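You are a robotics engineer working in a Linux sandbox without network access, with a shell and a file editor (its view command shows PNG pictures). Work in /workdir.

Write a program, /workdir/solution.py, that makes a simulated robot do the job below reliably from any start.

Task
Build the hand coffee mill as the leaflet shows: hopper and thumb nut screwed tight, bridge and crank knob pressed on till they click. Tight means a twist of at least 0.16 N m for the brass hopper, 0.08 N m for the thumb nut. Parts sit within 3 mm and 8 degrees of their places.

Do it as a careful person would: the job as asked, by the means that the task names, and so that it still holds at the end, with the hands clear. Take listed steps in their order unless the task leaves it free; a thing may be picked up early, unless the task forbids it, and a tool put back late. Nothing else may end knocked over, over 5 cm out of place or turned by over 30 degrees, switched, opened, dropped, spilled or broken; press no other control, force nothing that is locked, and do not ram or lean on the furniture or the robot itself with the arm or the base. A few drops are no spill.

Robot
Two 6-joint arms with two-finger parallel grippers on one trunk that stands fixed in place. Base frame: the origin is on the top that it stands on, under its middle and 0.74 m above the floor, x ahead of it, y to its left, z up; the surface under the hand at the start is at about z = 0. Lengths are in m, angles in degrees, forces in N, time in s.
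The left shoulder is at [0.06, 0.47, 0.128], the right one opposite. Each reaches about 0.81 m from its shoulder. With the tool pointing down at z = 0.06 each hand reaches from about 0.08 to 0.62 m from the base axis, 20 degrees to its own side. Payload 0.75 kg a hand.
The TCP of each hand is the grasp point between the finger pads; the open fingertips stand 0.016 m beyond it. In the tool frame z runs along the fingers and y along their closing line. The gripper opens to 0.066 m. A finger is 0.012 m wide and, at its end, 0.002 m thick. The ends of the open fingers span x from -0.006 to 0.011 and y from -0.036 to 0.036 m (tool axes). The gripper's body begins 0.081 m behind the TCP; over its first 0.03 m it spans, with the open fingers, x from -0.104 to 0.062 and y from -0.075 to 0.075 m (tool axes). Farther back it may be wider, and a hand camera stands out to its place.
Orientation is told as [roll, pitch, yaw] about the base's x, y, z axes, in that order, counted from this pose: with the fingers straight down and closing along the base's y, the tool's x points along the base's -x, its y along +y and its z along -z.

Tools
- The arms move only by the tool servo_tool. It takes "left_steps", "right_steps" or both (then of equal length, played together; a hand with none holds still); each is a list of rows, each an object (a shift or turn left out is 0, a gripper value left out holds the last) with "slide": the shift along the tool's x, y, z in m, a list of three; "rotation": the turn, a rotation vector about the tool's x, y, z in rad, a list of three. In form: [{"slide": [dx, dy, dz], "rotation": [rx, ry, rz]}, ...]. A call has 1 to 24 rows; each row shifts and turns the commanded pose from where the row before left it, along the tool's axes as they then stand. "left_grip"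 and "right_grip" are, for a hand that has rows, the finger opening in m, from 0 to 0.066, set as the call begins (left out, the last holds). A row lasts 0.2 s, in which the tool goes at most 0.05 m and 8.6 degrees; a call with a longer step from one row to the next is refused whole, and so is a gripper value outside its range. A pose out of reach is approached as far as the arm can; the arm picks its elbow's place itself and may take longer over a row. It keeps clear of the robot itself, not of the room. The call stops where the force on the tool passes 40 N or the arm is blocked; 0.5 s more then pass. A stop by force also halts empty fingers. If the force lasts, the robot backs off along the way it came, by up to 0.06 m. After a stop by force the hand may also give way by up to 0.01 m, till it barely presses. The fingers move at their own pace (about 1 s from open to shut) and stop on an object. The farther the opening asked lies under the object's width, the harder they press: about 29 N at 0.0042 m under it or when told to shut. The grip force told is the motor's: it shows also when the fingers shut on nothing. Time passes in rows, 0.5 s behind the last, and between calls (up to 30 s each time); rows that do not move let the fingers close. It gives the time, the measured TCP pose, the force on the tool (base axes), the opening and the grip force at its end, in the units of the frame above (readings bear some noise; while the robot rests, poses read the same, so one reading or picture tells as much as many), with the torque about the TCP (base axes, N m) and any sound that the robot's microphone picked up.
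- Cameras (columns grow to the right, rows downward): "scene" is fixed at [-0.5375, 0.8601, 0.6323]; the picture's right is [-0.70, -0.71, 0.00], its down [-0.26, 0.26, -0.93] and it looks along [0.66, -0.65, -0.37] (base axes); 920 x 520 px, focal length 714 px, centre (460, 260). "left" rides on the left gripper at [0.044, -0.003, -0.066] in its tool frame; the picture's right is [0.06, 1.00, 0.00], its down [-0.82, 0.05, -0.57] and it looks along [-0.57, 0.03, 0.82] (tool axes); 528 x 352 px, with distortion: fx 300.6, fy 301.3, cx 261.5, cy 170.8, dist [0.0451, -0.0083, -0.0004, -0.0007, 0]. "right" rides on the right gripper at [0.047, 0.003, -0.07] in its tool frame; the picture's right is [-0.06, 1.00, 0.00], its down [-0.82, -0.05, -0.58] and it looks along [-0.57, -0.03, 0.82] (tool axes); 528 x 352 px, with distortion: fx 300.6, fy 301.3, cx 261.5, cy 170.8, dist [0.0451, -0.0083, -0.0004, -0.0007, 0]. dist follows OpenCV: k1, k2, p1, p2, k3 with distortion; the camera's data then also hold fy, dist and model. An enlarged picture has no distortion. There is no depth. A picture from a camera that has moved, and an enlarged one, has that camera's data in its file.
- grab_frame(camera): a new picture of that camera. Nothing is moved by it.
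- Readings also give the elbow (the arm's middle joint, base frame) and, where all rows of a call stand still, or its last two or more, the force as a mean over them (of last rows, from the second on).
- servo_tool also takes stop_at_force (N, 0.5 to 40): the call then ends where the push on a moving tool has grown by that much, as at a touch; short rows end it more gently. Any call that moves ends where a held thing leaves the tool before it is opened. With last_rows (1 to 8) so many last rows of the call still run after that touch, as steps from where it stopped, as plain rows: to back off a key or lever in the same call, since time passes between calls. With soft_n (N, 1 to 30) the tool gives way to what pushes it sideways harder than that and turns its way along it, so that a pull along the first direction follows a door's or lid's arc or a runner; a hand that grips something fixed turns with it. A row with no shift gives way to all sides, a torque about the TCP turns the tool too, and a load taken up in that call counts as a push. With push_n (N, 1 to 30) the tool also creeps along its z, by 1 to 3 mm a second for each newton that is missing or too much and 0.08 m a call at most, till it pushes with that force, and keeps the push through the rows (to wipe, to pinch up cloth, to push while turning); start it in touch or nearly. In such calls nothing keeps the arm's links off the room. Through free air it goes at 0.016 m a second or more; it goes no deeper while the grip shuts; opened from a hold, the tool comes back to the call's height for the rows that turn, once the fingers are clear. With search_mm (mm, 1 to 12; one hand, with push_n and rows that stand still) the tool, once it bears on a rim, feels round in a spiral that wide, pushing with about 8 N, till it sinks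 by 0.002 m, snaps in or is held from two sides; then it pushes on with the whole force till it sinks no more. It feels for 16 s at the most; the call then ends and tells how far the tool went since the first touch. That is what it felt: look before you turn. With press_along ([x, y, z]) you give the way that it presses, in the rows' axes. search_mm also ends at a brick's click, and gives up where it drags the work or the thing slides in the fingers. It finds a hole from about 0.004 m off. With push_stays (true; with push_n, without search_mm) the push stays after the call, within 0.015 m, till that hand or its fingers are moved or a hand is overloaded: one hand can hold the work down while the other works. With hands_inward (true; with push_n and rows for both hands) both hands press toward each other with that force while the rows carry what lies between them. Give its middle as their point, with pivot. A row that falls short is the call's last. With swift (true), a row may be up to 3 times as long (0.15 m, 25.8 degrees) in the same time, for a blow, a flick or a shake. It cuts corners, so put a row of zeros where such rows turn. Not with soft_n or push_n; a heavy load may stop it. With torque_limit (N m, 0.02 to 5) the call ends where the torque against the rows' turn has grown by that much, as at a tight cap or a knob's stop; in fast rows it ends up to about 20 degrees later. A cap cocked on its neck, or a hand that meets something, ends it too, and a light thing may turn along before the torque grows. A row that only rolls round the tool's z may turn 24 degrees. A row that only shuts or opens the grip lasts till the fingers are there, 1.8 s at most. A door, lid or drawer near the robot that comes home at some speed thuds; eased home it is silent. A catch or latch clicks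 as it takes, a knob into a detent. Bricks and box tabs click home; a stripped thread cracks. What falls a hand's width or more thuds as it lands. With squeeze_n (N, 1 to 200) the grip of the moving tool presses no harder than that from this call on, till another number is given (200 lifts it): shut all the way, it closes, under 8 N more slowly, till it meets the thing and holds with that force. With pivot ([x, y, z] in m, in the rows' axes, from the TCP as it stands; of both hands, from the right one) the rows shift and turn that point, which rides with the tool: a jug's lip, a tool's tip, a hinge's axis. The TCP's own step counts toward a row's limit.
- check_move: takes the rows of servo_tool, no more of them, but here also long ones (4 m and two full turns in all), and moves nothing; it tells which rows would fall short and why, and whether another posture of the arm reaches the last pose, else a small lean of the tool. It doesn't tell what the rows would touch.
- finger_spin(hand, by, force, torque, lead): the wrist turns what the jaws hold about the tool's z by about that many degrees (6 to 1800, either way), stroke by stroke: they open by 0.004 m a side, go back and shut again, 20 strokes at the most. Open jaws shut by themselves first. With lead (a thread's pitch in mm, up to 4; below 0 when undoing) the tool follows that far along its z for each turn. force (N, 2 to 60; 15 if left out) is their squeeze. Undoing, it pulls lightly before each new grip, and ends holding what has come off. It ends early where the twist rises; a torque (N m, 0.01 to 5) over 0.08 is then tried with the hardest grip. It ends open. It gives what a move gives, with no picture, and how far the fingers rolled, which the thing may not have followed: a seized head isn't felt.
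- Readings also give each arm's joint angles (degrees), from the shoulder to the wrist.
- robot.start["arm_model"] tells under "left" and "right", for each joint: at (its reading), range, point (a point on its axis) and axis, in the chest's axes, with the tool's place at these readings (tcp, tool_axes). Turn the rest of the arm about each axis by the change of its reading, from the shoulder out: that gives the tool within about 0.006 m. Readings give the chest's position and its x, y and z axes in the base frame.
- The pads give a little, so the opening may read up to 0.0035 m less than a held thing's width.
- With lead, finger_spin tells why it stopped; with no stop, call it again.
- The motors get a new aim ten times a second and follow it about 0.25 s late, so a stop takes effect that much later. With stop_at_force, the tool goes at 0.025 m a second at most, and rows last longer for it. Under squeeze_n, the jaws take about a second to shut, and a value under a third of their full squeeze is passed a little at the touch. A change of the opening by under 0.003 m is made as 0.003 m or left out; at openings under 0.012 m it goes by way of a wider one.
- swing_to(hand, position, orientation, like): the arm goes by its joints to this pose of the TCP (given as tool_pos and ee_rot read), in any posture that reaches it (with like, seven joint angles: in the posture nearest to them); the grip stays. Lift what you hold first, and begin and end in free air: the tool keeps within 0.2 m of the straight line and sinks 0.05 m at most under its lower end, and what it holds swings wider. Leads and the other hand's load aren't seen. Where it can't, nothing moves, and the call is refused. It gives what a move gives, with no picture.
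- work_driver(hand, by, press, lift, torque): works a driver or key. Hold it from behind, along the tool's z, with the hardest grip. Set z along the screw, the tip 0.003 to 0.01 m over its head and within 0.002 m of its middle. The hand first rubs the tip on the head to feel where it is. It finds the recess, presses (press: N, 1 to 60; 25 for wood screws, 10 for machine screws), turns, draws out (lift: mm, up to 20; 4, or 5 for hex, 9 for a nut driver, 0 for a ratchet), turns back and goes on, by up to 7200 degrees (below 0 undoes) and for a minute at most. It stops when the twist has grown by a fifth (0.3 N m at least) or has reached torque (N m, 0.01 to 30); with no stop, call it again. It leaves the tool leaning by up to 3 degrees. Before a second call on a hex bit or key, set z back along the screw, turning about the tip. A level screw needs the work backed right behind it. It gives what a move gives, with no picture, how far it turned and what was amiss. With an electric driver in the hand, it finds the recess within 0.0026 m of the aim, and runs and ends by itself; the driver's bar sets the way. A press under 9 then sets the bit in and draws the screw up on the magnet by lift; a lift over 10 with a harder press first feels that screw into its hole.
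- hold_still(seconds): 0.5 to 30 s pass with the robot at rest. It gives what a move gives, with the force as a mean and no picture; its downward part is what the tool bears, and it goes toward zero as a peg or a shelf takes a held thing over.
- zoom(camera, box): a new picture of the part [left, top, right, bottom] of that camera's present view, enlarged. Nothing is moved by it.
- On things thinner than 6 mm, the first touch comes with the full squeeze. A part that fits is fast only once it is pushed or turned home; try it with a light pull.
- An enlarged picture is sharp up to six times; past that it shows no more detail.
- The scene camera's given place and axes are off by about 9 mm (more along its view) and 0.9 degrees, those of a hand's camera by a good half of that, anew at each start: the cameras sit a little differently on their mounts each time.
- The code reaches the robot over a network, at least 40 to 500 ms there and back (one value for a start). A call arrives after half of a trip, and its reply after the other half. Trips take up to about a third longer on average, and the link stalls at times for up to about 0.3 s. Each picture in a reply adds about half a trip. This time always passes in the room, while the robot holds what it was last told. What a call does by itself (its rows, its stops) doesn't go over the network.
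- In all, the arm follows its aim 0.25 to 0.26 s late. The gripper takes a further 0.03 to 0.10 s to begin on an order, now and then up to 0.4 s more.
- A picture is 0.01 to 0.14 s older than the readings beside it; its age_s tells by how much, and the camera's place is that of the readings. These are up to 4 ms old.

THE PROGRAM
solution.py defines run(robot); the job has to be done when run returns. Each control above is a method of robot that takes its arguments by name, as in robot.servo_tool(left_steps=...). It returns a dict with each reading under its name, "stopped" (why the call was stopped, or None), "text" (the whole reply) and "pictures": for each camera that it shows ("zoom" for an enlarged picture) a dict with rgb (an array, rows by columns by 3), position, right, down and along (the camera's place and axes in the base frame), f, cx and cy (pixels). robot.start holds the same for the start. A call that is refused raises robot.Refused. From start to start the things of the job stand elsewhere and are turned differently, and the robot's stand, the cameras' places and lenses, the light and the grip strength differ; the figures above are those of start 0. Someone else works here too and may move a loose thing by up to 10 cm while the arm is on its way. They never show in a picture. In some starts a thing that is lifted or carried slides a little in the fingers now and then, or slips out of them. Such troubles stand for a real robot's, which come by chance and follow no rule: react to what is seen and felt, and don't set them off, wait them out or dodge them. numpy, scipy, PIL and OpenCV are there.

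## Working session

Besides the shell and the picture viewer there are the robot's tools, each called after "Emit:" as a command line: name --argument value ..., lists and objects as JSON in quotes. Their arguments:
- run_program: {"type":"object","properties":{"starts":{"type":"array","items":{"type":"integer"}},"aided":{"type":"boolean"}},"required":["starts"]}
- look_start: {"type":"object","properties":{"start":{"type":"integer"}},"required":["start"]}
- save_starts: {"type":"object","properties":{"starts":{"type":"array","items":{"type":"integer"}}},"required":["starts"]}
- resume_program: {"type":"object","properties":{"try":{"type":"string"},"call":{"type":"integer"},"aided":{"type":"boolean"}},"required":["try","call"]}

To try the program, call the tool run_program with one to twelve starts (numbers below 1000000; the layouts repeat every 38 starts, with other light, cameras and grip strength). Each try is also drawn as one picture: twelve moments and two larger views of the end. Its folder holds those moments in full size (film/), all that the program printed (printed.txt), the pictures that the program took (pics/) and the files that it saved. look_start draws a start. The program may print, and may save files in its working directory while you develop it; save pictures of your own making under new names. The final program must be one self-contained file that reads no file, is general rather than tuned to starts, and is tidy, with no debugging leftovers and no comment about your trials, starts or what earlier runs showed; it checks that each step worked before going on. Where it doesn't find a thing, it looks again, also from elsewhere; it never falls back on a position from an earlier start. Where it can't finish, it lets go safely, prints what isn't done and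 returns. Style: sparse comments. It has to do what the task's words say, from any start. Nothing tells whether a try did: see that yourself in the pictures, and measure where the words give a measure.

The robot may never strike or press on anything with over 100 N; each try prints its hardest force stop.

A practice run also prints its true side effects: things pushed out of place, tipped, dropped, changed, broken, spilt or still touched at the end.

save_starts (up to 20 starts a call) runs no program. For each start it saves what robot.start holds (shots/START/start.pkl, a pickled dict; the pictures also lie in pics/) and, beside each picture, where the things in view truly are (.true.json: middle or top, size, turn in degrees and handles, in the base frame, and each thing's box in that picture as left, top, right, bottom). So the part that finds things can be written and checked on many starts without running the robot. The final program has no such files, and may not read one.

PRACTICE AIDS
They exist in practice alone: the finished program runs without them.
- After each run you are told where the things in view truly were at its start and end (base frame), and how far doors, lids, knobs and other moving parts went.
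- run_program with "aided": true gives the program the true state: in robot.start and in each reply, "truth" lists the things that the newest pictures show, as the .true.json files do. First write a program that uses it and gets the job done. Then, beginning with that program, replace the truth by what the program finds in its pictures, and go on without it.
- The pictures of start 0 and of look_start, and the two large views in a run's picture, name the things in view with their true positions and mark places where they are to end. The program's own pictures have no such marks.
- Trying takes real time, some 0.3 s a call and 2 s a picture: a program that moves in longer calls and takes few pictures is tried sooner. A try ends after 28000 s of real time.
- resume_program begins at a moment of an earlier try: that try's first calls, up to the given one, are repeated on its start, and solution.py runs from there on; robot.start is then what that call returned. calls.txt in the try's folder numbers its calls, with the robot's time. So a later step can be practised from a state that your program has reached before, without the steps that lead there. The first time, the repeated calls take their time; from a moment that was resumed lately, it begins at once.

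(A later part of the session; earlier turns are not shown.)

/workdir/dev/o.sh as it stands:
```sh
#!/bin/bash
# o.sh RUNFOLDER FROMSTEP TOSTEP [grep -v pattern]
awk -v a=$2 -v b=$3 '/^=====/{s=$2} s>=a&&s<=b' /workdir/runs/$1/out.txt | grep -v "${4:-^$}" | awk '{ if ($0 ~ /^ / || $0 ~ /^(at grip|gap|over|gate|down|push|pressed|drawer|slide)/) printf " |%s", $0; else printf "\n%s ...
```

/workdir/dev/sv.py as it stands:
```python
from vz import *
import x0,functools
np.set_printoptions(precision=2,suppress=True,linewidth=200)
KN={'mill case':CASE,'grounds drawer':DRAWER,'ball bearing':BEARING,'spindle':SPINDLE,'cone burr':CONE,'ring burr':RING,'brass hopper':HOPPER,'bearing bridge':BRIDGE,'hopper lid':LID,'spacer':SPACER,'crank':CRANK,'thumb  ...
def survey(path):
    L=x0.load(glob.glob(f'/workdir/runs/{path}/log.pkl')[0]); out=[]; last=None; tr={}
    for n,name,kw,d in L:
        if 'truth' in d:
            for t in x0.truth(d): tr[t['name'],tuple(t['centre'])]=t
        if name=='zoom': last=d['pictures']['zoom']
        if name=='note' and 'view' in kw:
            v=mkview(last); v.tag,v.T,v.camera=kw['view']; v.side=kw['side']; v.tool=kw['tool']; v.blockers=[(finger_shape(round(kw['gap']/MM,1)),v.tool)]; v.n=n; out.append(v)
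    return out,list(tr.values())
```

```bash
cd /workdir && for s in 78 80 84 88 90 109; do echo "--- $s"; W=170 dev/o.sh 047_start$s 5 6 | grep -v "^ *mill" | head -42; done
```

```text
--- 78

===== 5 the spindle call 264 t 799 | see#266 spindle 0.84 
examined spindle 0.84 0.54 1 spindle [448.9 346.2 71.2] 0.52
grip spindle 0.40 (0.00 0.020 [17.0 10.7 88.0 2.0 81.7 1.3]) | see#268 spindle 0.81 147 [-2.0 0.0 0 0.0 -0.1 0] |at grip [-0.73 0.92 0.27] |gap 6.6 | held#278 spindle 0.5
TRUE case [195.0 -5.0] y94 t0 z0..90 | bearing [0.00 0.00] y144 t0 z76..84 | spindle [0.00 0.00] y-160 t1 z59..188
===== 6 the cone burr call 316 t 902 | see#318 cone burr 0.73 
examined cone burr 0.73 0 1 cone burr [372.3 264.7 19.2] 0.177
grip cone burr 0.45 (0.00 0.040 [32.6 11.5 109.0 2.0 59.8 1.9]) | see#320 cone burr 0.79 125 [-0.15 -0.26 -0.13 -0.09 -0.06 0.00] |at grip [0.58 0.29 -0.26] |gap 26.9 | h
TRUE case [195.0 -5.0] y94 t0 z0..90 | drawer [16.0 1.0] y94 t0 z14..54 | bearing [0.00 0.00] y144 t0 z76..84 | spindle [0.00 0.00] y-160 t0 z59..188 | burr [0.00 -1.00] 
--- 80

===== 5 the spindle call 332 t 1100 | see#334 spindle 0.78 
examined spindle 0.78 0.48 1 spindle [450.6 362.9 72.4] 1.51
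grip spindle 0.55 (0.000 0.020 [14.2 8.6 91.4 2.9 76.8 4.1]) | see#336 spindle 0.80 148 [-2.8 0.7 1.3 0.3 1.5 0] |at grip [-0.27 -0.21 -0.30] |gap 6.6 | held#344 spindle 
TRUE case [196.0 3.0] y90 t0 z0..90 | drawer [16.0 0.0] y90 t0 z14..54 | bearing [0.00 -1.00] y73 t0 z76..84 | spindle [0.00 -1.00] y-153 t0 z59..188
===== 6 the cone burr call 374 t 1191 | see#376 cone burr 0.76 
examined cone burr 0.76 0 1 cone burr [447.6 289.9 22.0] 0.61
grip cone burr 0.48 (0.00 0.040 [24.1 20.3 96.2 2.5 61.8 -2.2]) | see#378 cone burr 0.75 122 [0.2 0.4 2.4 -0.3 -0.1 0] |at grip [-1.02 0.37 -1.03] |gap 25.9 | held#388 co
TRUE case [196.0 3.0] y90 t0 z0..90 | drawer [16.0 0.0] y90 t0 z14..54 | bearing [0.00 -1.00] y72 t0 z76..84 | spindle [0.00 -1.00] y-154 t1 z59..188 | burr [0.00 -1.00] 
--- 84

===== 5 the spindle call 253 t 880 | see#255 spindle 0.80 
examined spindle 0.80 0.53 1 spindle [468.8 337.1 71.7] 0.57
grip spindle 0.35 (0.00 0.020 [17.6 15.6 81.3 -1.2 84.5 2.7]) | see#257 spindle 0.72 147 [-1.5 0.7 0.3 0.4 0.0 0.0] |at grip [0.41 0.70 -0.32] |gap 6.7 | held#266 spindle
TRUE case [195.0 2.0] y93 t0 z0..90 | drawer [16.0 1.0] y93 t0 z14..54 | bearing [0.00 0.00] y-154 t0 z76..84 | spindle [0.0 -2.0] y-161 t2 z59..189
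===== 6 the cone burr call 294 t 972 | see#296 cone burr 0.75 
examined cone burr 0.75 0 1 cone burr [505.1 221.6 19.9] 0.30
grip cone burr 0.30 (0.00 0.040 [28.8 36.3 69.0 -1.2 76.1 -1.1]) | see#298 cone burr 0.71 123 [-0.23 -0.16 0.93 0.02 -0.18 0.00] |at grip [0.6 -1.3 0.2] |gap 26.7 | held#
TRUE case [195.0 2.0] y93 t0 z0..90 | drawer [16.0 1.0] y93 t0 z14..54 | bearing [0.00 0.00] y-153 t0 z76..84 | spindle [0.00 0.00] y-160 t0 z59..188 | burr [0.00 0.00] y
--- 88

===== 5 the spindle call 268 t 908 | see#270 spindle 0.88 
examined spindle 0.88 0 1 spindle [502.5 337.9 72.5] 0.91
grip spindle 0.44 (0.00 0.020 [14.8 21.4 72.5 1.0 91.8 4.3]) | see#272 spindle 0.71 148 [-1.27 0.67 1.16 -0.27 0.11 -0.00] |at grip [0.06 1.07 1.05] |gap 6.7 | held#281 s
!! 343 Trouble: the spindle is not in its seat. | see#346 spindle 0.82 | see#348 spindle 0.64 
examined spindle 0.64 0.55 2 spindle [218.9 2.7 63.6] 89.9
grip spindle inf False
grip spindle inf False
grip spindle inf False
!! 348 Trouble: the spindle cannot be gripped where it lies. | see#351 spindle 0.80 
examined spindle 0.242
try spindle 0.49 [503.3 -55.9 53.1] | see#393 spindle 0.70 | see#395 spindle 0.63 
examined spindle 0.63 0.45 2 spindle [566.3 -83.2 58.6] 30.4
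grip spindle inf False
grip spindle inf False
grip spindle inf False
!! 395 Trouble: the spindle cannot be gripped where it lies. | see#399 spindle 0.77 | see#401 spindle 0.75 
examined spindle 0.75 0.38 2 spindle [570.6 -84.8 62.2] 29.9
grip spindle inf False
grip spindle inf False
grip spindle inf False
!! 401 Trouble: the spindle cannot be gripped where it lies. | see#404 spindle 0.79 | see#406 spindle 0.75 
examined spindle 0.75 0.37 2 spindle [570.2 -84.8 62.3] 29.9
grip spindle inf False
grip spindle inf False
grip spindle inf False
!! 406 Trouble: the spindle cannot be gripped where it lies. | see#409 spindle 0.79 | see#411 spindle 0.75 
examined spindle 0.75 0.43 2 spindle [570.1 -84.7 62.4] 29.9
grip spindle inf False
grip spindle inf False
grip spindle inf False
!! 411 Trouble: the spindle cannot be gripped where it lies.
TRUE case [184.0 6.0] y95 t0 z0..90 | drawer [17.0 2.0] y95 t0 z14..54 | bearing [0.0 -7.0] y-22 t118 z88..118 | spindle [-5.0 -60.0] y172 t114 z45..113
!! 413 Not done from the spindle
--- 90

===== 5 the spindle call 239 t 830 | see#241 spindle 0.85 
examined spindle 0.85 0.54 1 spindle [443.5 347.2 71.5] 0.57
grip spindle 0.42 (0.00 0.020 [18.1 10.1 89.2 -1.1 80.0 2.5]) | see#243 spindle 0.79 148 [-2.1 0.2 0.8 0.1 0 0] |at grip [0.37 0.26 0.06] |gap 6.8 | held#249 spindle 0.77
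TRUE case [195.0 2.0] y96 t0 z0..90 | drawer [16.0 2.0] y96 t0 z14..54 | bearing [0.00 0.00] y99 t0 z76..84 | spindle [-1.00 -1.00] y-155 t1 z59..189
===== 6 the cone burr call 278 t 911 | see#280 cone burr 0.74 
examined cone burr 0.74 0.49 1 cone burr [475.0 390.6 20.9] 0.27
grip cone burr 0.47 (0.00 0.040 [11.3 19.9 96.6 -1.1 62.7 -4.4]) | see#282 cone burr 0.80 126 [-0.1 -0.4 1.8 -0.1 -0.2 0] |at grip [0.09 0.01 0.17] |gap 26.4 | held#290 c
TRUE case [195.0 2.0] y96 t0 z0..90 | drawer [16.0 2.0] y96 t0 z14..54 | bearing [0.00 0.00] y98 t0 z76..84 | spindle [0.00 0.00] y-156 t0 z59..188 | burr [-1.00 -1.00] y
--- 109

===== 5 the spindle call 275 t 899 | see#277 spindle 0.70 
examined spindle 0.70 0.55 1 spindle [500.5 328.3 68.5] 0.38
grip spindle 0.070 (0.00 0.020 [18.2 22.2 71.3 0.1 85.1 1.4]) | see#279 spindle 0.68 147 [-0.69 0.16 0.51 -0.01 0.11 -0.00] |at grip [0.44 1.00 0.98] |gap 6.7 | held#287 
!! 322 Trouble: the spindle is not in its seat. | see#325 spindle 0.76 | see#327 spindle 0.46 | see#329 spindle 0.43 
examined spindle 0.43
try spindle 0.49 [240.0 140.7 56.2] | see#340 spindle 0.56 | see#342 spindle 0.31 
examined spindle 0.29
try spindle 0.51 [247.3 93.7 52.9] | see#356 spindle 0.49 
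examined spindle 0.241
try spindle 0.45 [236.7 147.7 64.7] | see#369 spindle 0.60 | see#371 spindle 0.33 
examined spindle 0.25
try spindle 0.34 [442.6 132.3 53.5] | see#382 spindle 0.43 
examined spindle 0.27
try spindle 0.55 [226.6 -225.0 60.3] | see#395 spindle 0.54 
examined spindle 0.29
try spindle 0.52 [550.2 -103.5 49.2] | see#401 spindle 0.81 | see#403 spindle 0.54 | see#405 spindle 0.47 | see#407 spindle 0.56 
examined spindle 0.56 0.33 4 spindle [534.1 -125.6 8.1] 90.0
grip spindle inf False
grip spindle inf False
grip spindle inf False
!! 407 Trouble: the spindle cannot be gripped where it lies. | see#410 spindle 0.55 | see#412 spindle 0.60 | see#414 spindle 0.57 | see#417 spindle 0.55 
examined spindle 0.55 0.26 4 spindle [534.1 -137.4 7.9] 90.5
grip spindle inf False
grip spindle inf False
grip spindle inf False
!! 417 Trouble: the spindle cannot be gripped where it lies. | see#420 spindle 0.70 | see#422 spindle 0.49 | see#424 spindle 0.43 | see#427 spindle 0.48 
examined spindle 0.48 0.30 4 spindle [533.9 -125.2 8.1] 90.3
grip spindle inf False
grip spindle inf False
grip spindle inf False
!! 427 Trouble: the spindle cannot be gripped where it lies. | see#430 spindle 0.59 | see#432 spindle 0.60 | see#434 spindle 0.56 | see#437 spindle 0.56 
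examined spindle 0.56 0.27 4 spindle [534.2 -134.9 7.9] 90.5
grip spindle inf False
grip spindle inf False
grip spindle inf False
!! 437 Trouble: the spindle cannot be gripped where it lies. | see#440 spindle 0.71 | see#442 spindle 0.50 | see#444 spindle 0.59 | see#447 spindle 0.57 
examined spindle 0.57 0.29 4 spindle [534.1 -135.5 7.8] 90.3
grip spindle inf False
grip spindle inf False
grip spindle inf False
!! 447 Trouble: the spindle cannot be gripped where it lies.
```

```bash
cd /workdir && cat dev/o.sh; cat dev/h.py; cat dev/t11.py; cat dev/ck.py; for s in 78 79 80 84 86 87 88 89 90 91 93 109; do grep -h "^grip spindle" runs/047_start$s/out.txt | head -1; done
```

```text
#!/bin/bash
# o.sh RUNFOLDER FROMSTEP TOSTEP [grep -v pattern]
awk -v a=$2 -v b=$3 '/^=====/{s=$2} s>=a&&s<=b' /workdir/runs/$1/out.txt | grep -v "${4:-^$}" | awk '{ if ($0 ~ /^ / || $0 ~ /^(at grip|gap|over|gate|down|push|pressed|drawer|slide)/) printf " |%s", $0; else printf "\n%s", $0 } END {print ""}' | sed 's/  */ /g; s/-0\.0\([] ]\)/0\1/g' | cut -c1-${W:-900}
import pickle,glob,time,traceback,builtins
U=np.r_[[MM]*3,[DEG]*3]
_out=None; _robot=None
def fmt(a):
    if isinstance(a,(float,np.floating)): return f'{a:.3f}' if abs(a)<0.25 and a else f'{a:.2f}' if abs(a)<3 else f'{a:.1f}'
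    if isinstance(a,np.ndarray): return '['+' '.join(f'{x:.1f}' if abs(a).max()>1.3 else f'{x:.2f}' for x in a.ravel())+']' if a.size else '[]'
    if isinstance(a,tuple): return '('+' '.join(map(fmt,a))+')'
    return str(a)
def say(*a):
    global _out
    _out=_out or open('out.txt','w'); _out.write(' '.join(map(fmt,a))+'\n'); _out.flush()
def print(*a):
    say('!!',_robot.n,*a); builtins.print(*a)
def note(name,view,fit,was=None,tag='see'):
    _robot.note(view=(name,fit.T,view.camera),q=view.q,side=view.arm.side,gap=view.arm.gap,tool=view.tool,tag=tag,was=was,score=fit.score,held=view.arm.held and (view.arm.held.kind.name,view.arm.held.T))
    say(f' {tag}#{_robot.n}',name,round(fit.score,2),fit.count or '',gap_to(was,fit.T)/U if was is not None else '')
KINDS_BY={k.name:k for k in list(globals().values()) if isinstance(k,Kind)}
class Pk(pickle.Pickler):
    def persistent_id(s,o):
        if isinstance(o,Kind): return ('kind',o.name)
        if isinstance(o,Log): return ('robot',)
        if isinstance(o,type) and globals().get(o.__name__) is o and o.__module__==__name__: return ('class',o.__name__)
def restore(robot,path):
    class Up(pickle.Unpickler):
        def persistent_load(s,p): return KINDS_BY[p[1]] if p[0]=='kind' else robot if p[0]=='robot' else globals()[p[1]]
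    b,n=Up(open(path,'rb')).load(); robot.n=n
    return b
def tell():
    if 'truth' not in _robot.start: return
    seen=[t for t in truth(_robot.r.grab_frame(camera='scene'))]; _robot.n+=1
    c=[t for t in seen if t['name']=='mill case']
    if c: say('TRUE',' | '.join(f"{t['name'].split()[-1]} {fmt(np.round((np.array(t['centre'])-(c[0]['centre'] if t is not c[0] else 0))[:2]*1000))} y{t['yaw']:.0f} t{t['tilt']} z{t['foot_top_z'][0]*1000:.0f}..{t['foot_top_z'][1]*1000:.0f}" for t in seen if norm((np.array(t['centre'])-c[0]['centre'])[:2])<0.1))
def run(robot):
    global _robot
    _robot=robot=Log(robot); t0=time.time()
    def off(path):
        m=restore(robot,path); return sum(norm(a.q/DEG-np.array(robot.start[a.side+'_joint angles'])[[0,1,3,4,5,6]]) for a in m.arms if a.side+'_joint angles' in robot.start)
    mill=restore(robot,min(glob.glob(f'/workdir/runs/{RESUME[0]}*/ck_{RESUME[1]}.pkl'),key=off)) if RESUME else Mill(robot)
    steps=mill.steps()
    for number,(name,step) in enumerate(steps):
        if RESUME and number<RESUME[1]: continue
        if number>LAST: break
        Pk(open(f'ck_{number}.pkl','wb')).dump((mill,robot.n)); say('=====',number,name,'call',robot.n,'t',round(time.time()-t0))
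        try: ok=mill.attempt(step)
        except Exception: say(traceback.format_exc()); raise
        if number>1: tell()
        if not ok:
            print('Not done from',name); mill.attempt(mill.clear_hands); return
    print('The mill is built.' if LAST>15 else 'stopped as asked',robot.n,round(time.time()-t0))
from sv import *
import pickle,time
def views(run,ns):
    out={}; last=None
    for n,name,kw,d in x0.load(f'/workdir/runs/{run}/log.pkl'):
        if name=='zoom': last=d
        if name=='note' and n in ns:
            v=mkview(last['pictures']['zoom']); v.tag,v.T,v.camera=kw['view']; v.tool=kw['tool']; v.blockers=[(finger_shape(round(kw['gap']/MM,1)),v.tool)]; v.n=n; v.truth=x0.truth(last); out[n]=v
    return out
if __name__=='__main__':
    V=views('042_start44',[738,740,761,763,769,771,778,780,787,793,795,802,804,908,910,917,919,926,928,934,936])
    pickle.dump(V,open('/tmp/nut44.pkl','wb')) if 0 else None
    for n,v in V.items():
        t=[t for t in v.truth if t['name']=='thumb nut'][0]; c=np.array(t['centre'])
        g=guesses(v,NUT,apply(v.T,NUT.middle)*(1,1,0),0.015,[])
        print(n,c,t['yaw'],t['tilt'],[(round(r,2),round(heading(T[:3,2])/DEG),round(tilt_of(T)/DEG),(apply(T,NUT.middle)/MM).round().tolist()) for r,T in g])
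from sv import *
import pickle
U=np.r_[[MM]*3,[DEG]*3]
G=globals()
KINDS_BY={k.name:k for k in list(G.values()) if isinstance(k,Kind)}
def ck(run,step):
    class Up(pickle.Unpickler):
        def persistent_load(s,p): return KINDS_BY[p[1]] if p[0]=='kind' else None if p[0]=='robot' else G[p[1]]
    return Up(open(f'/workdir/runs/{run}/ck_{step}.pkl','rb')).load()[0]
def lastq(run,n,side):
    return [kw['q'] for k,name,kw,d in x0.load(f'/workdir/runs/{run}/log.pkl') if name=='note' and k<=n and kw.get('side')==side][-1]
grip spindle 0.40 (0.00 0.020 [17.0 10.7 88.0 2.0 81.7 1.3])
grip spindle 0.54 (0.00 0.020 [20.1 8.8 91.7 -4.4 80.2 3.9])
grip spindle 0.55 (0.000 0.020 [14.2 8.6 91.4 2.9 76.8 4.1])
grip spindle 0.35 (0.00 0.020 [17.6 15.6 81.3 -1.2 84.5 2.7])
grip spindle 0.37 (0.00 0.020 [23.0 0.3 101.6 -0.8 74.9 -5.8])
grip spindle 0.60 (0.00 0.020 [21.4 27.6 63.2 -2.0 91.6 7.4])
grip spindle 0.44 (0.00 0.020 [14.8 21.4 72.5 1.0 91.8 4.3])
grip spindle 0.207 (0.00 0.020 [13.4 9.1 90.1 0.2 80.8 -3.8])
grip spindle 0.42 (0.00 0.020 [18.1 10.1 89.2 -1.1 80.0 2.5])
grip spindle 0.80 (0.00 0.020 [25.8 1.7 100.3 -5.0 79.1 -4.6])
grip spindle 0.38 (0.00 0.020 [18.1 11.6 86.9 -0.8 82.9 2.4])
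grip spindle 0.070 (0.00 0.020 [18.2 22.2 71.3 0.1 85.1 1.4])
```

```bash
cd /workdir && for s in 78 79 80 84 86 87 88 89 90 91 93 109; do echo "--- $s"; W=1200 dev/o.sh 047_start$s 5 5 | grep "^grip spindle 0" | head -1 | sed 's/.*|gap/gap/'; done
```

```text
--- 78
gap 6.6 | held#278 spindle 0.57 95 [-2.4 -0.5 -3.4 -1.2 -1.3 0] | see#281 mill 0.79 272 [0.56 0.16 -0.04 -0.03 -0.09 -0.28] | held#282 spindle 0.60 90 [0.5 -2.3 0.7 -1.9 -0.5 0.0] |over 0.084 [-0.9 0.3 5.6 -0.1 0.0 -0.1] |gate 0.084 0 -0.86 | see#291 mill 0.76 234 [-0.33 -0.11 -0.13 -0.00 0.10 0.05] | held#292 spindle 0.88 74 [0.9 -2.8 2.1 -1.2 -0.2 0] |over 0.084 [-0.24 -0.52 1.10 0.24 0.10 -0.08] |gate 0.084 1 -2.22 |down 0.078 2.99 |push 7 17.0 9.9 |push 7 17.0 13.7 |push 14 16.8 18.8 |push 21 1.18 18.1 |push 7.0 0.65 5.5 |push 7.0 0.52 8.9 |push 14.0 0.54 19.9 |push 21.0 0.45 25.7 |pressed spindle 0.45
--- 79
gap 6.6 | held#272 spindle 0.78 75 [0.2 0.4 1.5 0.5 1.0 0] | see#274 mill 0.70 339 [-0.29 -0.43 -0.41 -0.16 -0.09 -0.33] | held#275 spindle 0.72 75 [0.10 -0.00 0.13 -0.19 -0.04 0.00] |over 0.084 [0.2 -0.5 2.7 0.1 0.0 0.0] |gate 0.084 0 -3.5 |down 0.078 2.46 |push 7 19.2 4.3 |push 7 17.7 11.2 |push 7 17.4 7.1 |push 14 14.7 10.5 |push 14 14.7 15.3 |push 21 14.5 21.4 |push 7.0 17.0 5.5 |push 7.0 17.2 6.6 |push 14.0 17.2 14.5 |push 21.0 6.4 13.8 |push 21.0 3.2 20.0 |push 21.0 1.67 22.7 |push 21.0 1.66 23.8 |push 26.0 1.69 26.7 |pressed spindle 1.69 |push 7.4 1.52 2.35 |push 7.4 1.57 7.3 |push 14.7 1.30 15.2 |push 22.1 1.24 21.2 |pressed spindle 1.24
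--- 80
gap 6.6 | held#344 spindle 0.79 86 [0.50 -0.18 0.71 0.04 -0.23 0.00] | see#346 mill 0.74 312 [-0.31 -0.45 -0.30 -0.03 -0.14 -0.20] | held#347 spindle 0.87 86 [-0.42 0.48 0.65 0.14 0.40 0.00] |over 0.084 [0.2 -0.6 2.6 -0.1 0 0] |gate 0.084 0 -4.9 |down 0.078 1.05 |push 7 18.9 8.9 |push 14 14.0 8.0 |push 14 9.2 14.4 |push 14 4.4 8.2 |push 14 0.94 16.1 |push 14 0.45 17.6 |push 21 -0.134 19.7 |push 7.0 0.94 8.6 |push 7.0 0.80 7.6 |push 14.0 0.55 14.2 |push 21.0 0.28 22.3 |pressed spindle 0.28
--- 84
gap 6.7 | held#266 spindle 0.79 73 [0.19 -0.12 0.78 -0.21 -0.03 -0.00] | see#269 mill 0.73 301 [0.24 -0.19 -0.06 -0.08 -0.04 -0.09] | held#270 spindle 0.73 72 [0.2 -0.1 0.8 -1.6 -0.4 0.0] |over 0.084 [-0.1 0.1 2.3 -0.2 -0.1 -0.1] |gate 0.084 0 -2.41 |down 0.078 3.6 |push 7 21.0 8.1 |push 14 17.0 13.5 |push 14 16.4 19.0 |push 21 13.3 21.2 |push 21 4.6 11.2 |push 7.0 8.1 4.3 |push 7.0 8.0 13.3 |push 14.0 2.67 9.1 |push 14.0 1.17 12.4 |push 14.0 0.97 13.6 |push 21.0 0.98 19.9 |pressed spindle 0.98
--- 86
gap 6.8 | held#309 spindle 0.80 76 [-0.38 0.36 1.19 0.00 -0.24 0.00] | see#311 mill 0.71 309 [-0.07 0.11 0.32 -0.07 0.02 -0.14] | held#312 spindle 0.80 76 [0.14 0.32 0.29 0.17 -0.13 -0.00] |over 0.084 [-0.3 0.1 2.4 0.2 0.1 0] |gate 0.084 0 -3.8 |down 0.078 2.21 |push 7 20.2 7.3 |push 14 18.1 16.6 |push 14 17.1 14.5 |push 21 13.7 14.3 |push 21 11.4 16.2 |push 7.0 13.2 5.6 |push 7.0 13.1 7.9 |push 14.0 10.9 12.6 |push 14.0 7.3 10.4 |push 14.0 7.1 16.7 |push 21.0 2.43 21.8 |push 21.0 0.68 20.7 |pressed spindle 0.68
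--- 87
gap 6.6 | held#287 spindle 0.77 79 [-0.04 0.34 1.17 0.37 0.32 -0.00] | see#289 mill 0.76 290 [-0.46 -0.47 -0.12 -0.20 -0.09 -0.04] | held#290 spindle 0.80 77 [-0.09 0.34 1.06 -0.16 0.07 0.00] |over 0.084 [-0.1 0.9 4.3 0 -0.1 0] |gate 0.084 0 -3.3 |down 0.078 2.70 |push 7 19.1 5.3 |push 7 18.9 6.2 |push 14 16.2 11.2 |push 14 16.3 13.3 |push 21 12.8 17.3 |push 21 3.7 10.8 |push 7.0 7.3 10.0 |push 7.0 7.0 14.0 |push 14.0 1.20 8.9 |push 14.0 1.36 15.1 |push 21.0 1.36 23.5 |push 26.0 1.38 26.1 |pressed spindle 1.38 |push 7.4 0.99 11.7 |push 7.4 1.04 10.9 |push 14.7 1.03 13.7 |push 22.1 0.94 19.4 |pressed spindle 0.94
--- 88
gap 6.7 | held#281 spindle 0.65 81 [1.4 -0.7 0.1 -1.1 -2.2 0] | see#284 mill 0.73 330 [0.36 -0.52 -0.01 -0.08 -0.18 -0.12] | held#285 spindle 0.74 80 [0.27 -0.23 0.48 -0.87 -0.33 0.01] |over 0.084 [-0.1 0.1 2.4 0.1 0.0 -0.1] |gate 0.084 0 -4.0 |down 0.078 1.92 |push 7 20.3 10.5 |push 14 17.8 12.1 |push 14 16.8 12.9 |push 21 14.4 22.4 |push 21 14.3 24.7 |push 7.0 11.6 9.4 |push 7.0 10.7 11.5 |push 14.0 10.3 12.1 |push 21.0 10.1 22.0 |push 26.0 9.9 22.2 |pressed spindle 9.9 |push 7.4 4.6 4.5 |push 7.4 4.0 8.5 |push 14.7 3.7 17.7 |push 22.1 3.7 22.5 |push 27.3 3.7 27.5 |pressed spindle 3.7 |push 7.7 3.6 6.5 |push 7.7 3.2 12.0 |push 15.4 3.2 19.6 |push 23.1 3.2 27.4 |pressed spindle 3.2 |push 8.0 3.4 9.0 |push 8.0 3.1 11.9 |push 16.1 3.1 18.6 |push 24.1 3.1 24.0 |push 29.9 3.1 32.4 |pressed spindle 3.1 |push 8.4 3.6 6.0 |push 8.4 3.3 13.2 |push 16.8 3.2 19.0 |push 25.2 3.1 24.5 |push 31.2 2.96 30.8 |pressed spindle 2.96 | see#339 mill 0.67 466 [-0.48 -0.25 -0.36 0.01 -0.01 -0.01] | built#340 spindle 0.32 158 [1.6 6.0 -3.2 -1.1 -0.8 0] | s
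--- 89
gap 6.8 | held#269 spindle 0.77 86 [0.54 -0.27 -0.10 -0.09 -0.24 -0.00] | see#271 mill 0.77 337 [0.38 -0.10 -0.02 -0.06 -0.07 -0.05] | held#272 spindle 0.83 87 [-0.01 0.20 0.41 0.08 -0.08 0.00] |over 0.084 [-0.4 -0.6 3.5 -0.1 0.0 -0.1] |gate 0.084 0 -6.3 |down 0.078 -0.31 |push 7 17.6 8.0 |push 14 13.1 9.1 |push 14 8.6 9.5 |push 14 2.79 7.9 |push 14 0.28 13.5 |push 14 0.174 15.6 |push 21 -2.83 19.4 |push 7.0 0.92 11.6 |push 7.0 0.80 9.2 |push 14.0 0.90 14.1 |push 21.0 0.80 21.1 |pressed spindle 0.80
--- 90
gap 6.8 | held#249 spindle 0.77 89 [-0.09 0.25 0.45 -0.00 -0.16 -0.00] | see#252 mill 0.75 285 [0.25 -0.19 0.10 -0.06 -0.13 -0.11] | held#253 spindle 0.85 89 [0.16 -0.19 -0.68 -0.19 -0.19 0.00] |over 0.084 [0.1 0.6 3.1 0.1 0.0 0.1] |gate 0.084 0 -8.0 |down 0.078 -1.55 |push 7 16.4 7.9 |push 14 14.2 13.6 |push 14 14.1 15.3 |push 21 2.81 12.9 |push 7.0 5.8 11.4 |push 7.0 5.5 10.4 |push 14.0 0.72 10.6 |push 14.0 0.36 14.3 |push 21.0 0.31 23.9 |pressed spindle 0.31
--- 91
gap 6.7 | held#245 spindle 0.75 80 [0.12 0.39 0.47 0.43 0.02 -0.01] | see#247 mill 0.73 317 [0.21 -0.33 0.04 -0.06 -0.13 -0.11] | held#248 spindle 0.78 81 [-0.17 0.20 0.30 -0.08 0.12 0.00] |over 0.084 [-0.1 0.3 3.2 -0.2 0.1 0.0] |gate 0.084 0 -4.2 |down 0.078 1.27 |push 7 17.8 5.1 |push 7 17.1 7.0 |push 14 15.1 11.0 |push 14 14.9 13.0 |push 21 12.3 15.9 |push 7.0 16.0 5.7 |push 7.0 15.9 6.8 |push 14.0 11.3 12.6 |push 14.0 10.9 15.0 |push 21.0 1.12 12.0 |pressed spindle 1.12
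--- 93
gap 6.7 | held#308 spindle 0.79 83 [-0.01 0.09 -0.13 -0.17 -0.34 -0.00] | see#310 mill 0.71 329 [0.19 0.25 -0.38 -0.03 -0.13 -0.18] | held#311 spindle 0.82 84 [0.01 0.34 1.02 -0.05 -0.16 0.00] |over 0.084 [0.2 -0.1 2.3 -0.1 -0.1 0.1] |gate 0.084 0 -3.4 |down 0.078 2.60 |push 7 20.2 9.8 |push 14 16.2 9.5 |push 14 16.1 12.8 |push 21 13.2 15.7 |push 21 6.1 15.7 |push 7.0 8.6 2.47 |push 7.0 8.4 7.7 |push 14.0 4.9 13.0 |push 14.0 4.8 13.4 |push 21.0 1.32 17.8 |push 21.0 1.23 24.4 |pressed spindle 1.23
--- 109
gap 6.7 | held#287 spindle 0.73 83 [-1.03 0.52 0.93 0.19 0.44 -0.00] | see#290 mill 0.66 337 [0.50 -0.45 -0.31 -0.21 -0.05 -0.38] | held#291 spindle 0.47 69 [1.0 1.7 2.8 7.9 2.9 -0.1] |over 0.084 [-0.3 -0.3 2.7 -0.2 0.1 0] |gate 0.084 0 -6.3 |down 0.078 -0.216 |push 7 8.2 2.09 |push 7 0.174 2.34 |push 7 -0.193 12.6 |push 14 -2.59 12.6 |push 14 -5.2 12.1 |push 14 -7.6 12.5 |push 14 -7.7 16.7 |push 21 -7.7 20.6 |push 7.0 -6.7 6.3 |push 7.0 -6.7 11.7 |push 14.0 -6.8 16.2 |push 21.0 -6.8 22.1 |pressed spindle -6.8 | see#318 mill 0.73 464 [-0.22 -0.10 0.30 0.04 0.08 0.22] | built#319 spindle 0.40 158 [-3.8 6.1 7.3 0.7 0.7 0] | see#321 mill 0.70 486 [0.02 0.00 -0.42 0.11 -0.22 0.08] | built#322 spindle 0.27 155 [-2.1 -1.7 -0.3 -0.4 0.8 0.0]
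```

```bash
cd /workdir && for s in 78 79 80 84 86 87 89 90 91 93; do echo "--- $s"; awk '/^=====/{s=$2} s==14' runs/047_start$s/out.txt | grep -E "^(stroke|  twist|!!|pressed)" | awk '/^stroke/{printf "\n s%s %s q%s tw%s idle%s", $2,substr($3,1,1),$4,$5,$7} /twist/{printf " %s",$3} /^!!|^pressed/{printf "\n%s",$0}' | grep -E " T |!!|pressed|s[456789] " | cut -c1-260; done
```

```text
--- 78
 s4 F q160.3 tw0.139 idle0.133
 s5 F q160.1 tw0.136 idle0.121
 s6 F q160.3 tw0.148 idle0.112
 s7 T q-153.5 tw-0.146 idle0.102 0.241
pressed thumb nut -0.39
--- 79
 s4 F q160.0 tw0.125 idle0.168
 s5 F q160.2 tw0.168 idle0.107
 s6 T q145.9 tw-0.119 idle0.106 0.123 0.180 0.161 0.089 0.120 0.120 0.149
 s7 T q-62.5 tw-0.148 idle0.123 0.164 0.126 0.157 0.128 0.126 0.039 0.091 0.093 0.124 0.188 0.198 0.121 0.123 0.136 0.167 0.143 0.175 0.193 0.142 0.180 0.151 0.121 0.170 0.128 0.114
 s8 F q160.0 tw0.140 idle0.127
!! 887 Trouble: the mill was not where it had been.
pressed thumb nut -0.97
!! 935 Trouble: the thumb nut is not tight.
 s0 T q-132.3 tw-0.135 idle0.096 0.35
pressed thumb nut -0.89
--- 80
 s4 F q159.7 tw0.062 idle0.113
 s5 F q159.6 tw0.117 idle0.095
 s6 F q159.0 tw0.30 idle0.085
pressed thumb nut -0.78
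--- 84
 s4 F q160.1 tw0.155 idle0.075
 s5 F q160.0 tw0.115 idle0.100
 s6 F q159.5 tw0.230 idle0.098
pressed thumb nut -0.90
--- 86
 s4 F q159.5 tw0.129 idle0.120
 s5 F q159.6 tw0.108 idle0.128
 s6 F q160.0 tw0.137 idle0.131
 s7 T q-126.3 tw-0.148 idle0.110 0.31
pressed thumb nut -0.68
--- 87
 s4 F q159.6 tw0.135 idle0.140
 s5 F q160.0 tw0.129 idle0.076
 s6 F q160.1 tw0.200 idle0.091
 s7 T q-28.7 tw-0.155 idle0.118 0.167 0.184 0.147 0.26
pressed thumb nut -0.66
--- 89
 s4 F q160.0 tw0.122 idle0.069
 s5 F q160.0 tw0.130 idle0.059
 s6 F q160.0 tw0.128 idle0.103
 s7 T q-142.2 tw-0.107 idle0.118 0.211 0.33
pressed thumb nut -0.73
--- 90
 s4 F q160.3 tw0.059 idle0.059
 s5 F q160.1 tw0.095 idle0.150
 s6 F q160.4 tw0.092 idle0.102
 s7 T q-143.7 tw-0.096 idle0.110 0.162 0.172 0.241
pressed thumb nut -0.76
--- 91
!! 664 Trouble: the right arm stopped in row 6 (right hand): the held thing left the tool.
 s4 F q159.9 tw0.113 idle0.102
 s5 F q160.0 tw0.081 idle0.117
 s6 F q159.5 tw0.34 idle0.118
pressed thumb nut -0.42
--- 93
 s4 F q160.7 tw0.161 idle0.112
 s5 F q160.4 tw0.111 idle0.086
 s6 T q159.5 tw-0.014 idle0.107 0.32
pressed thumb nut -0.54
```

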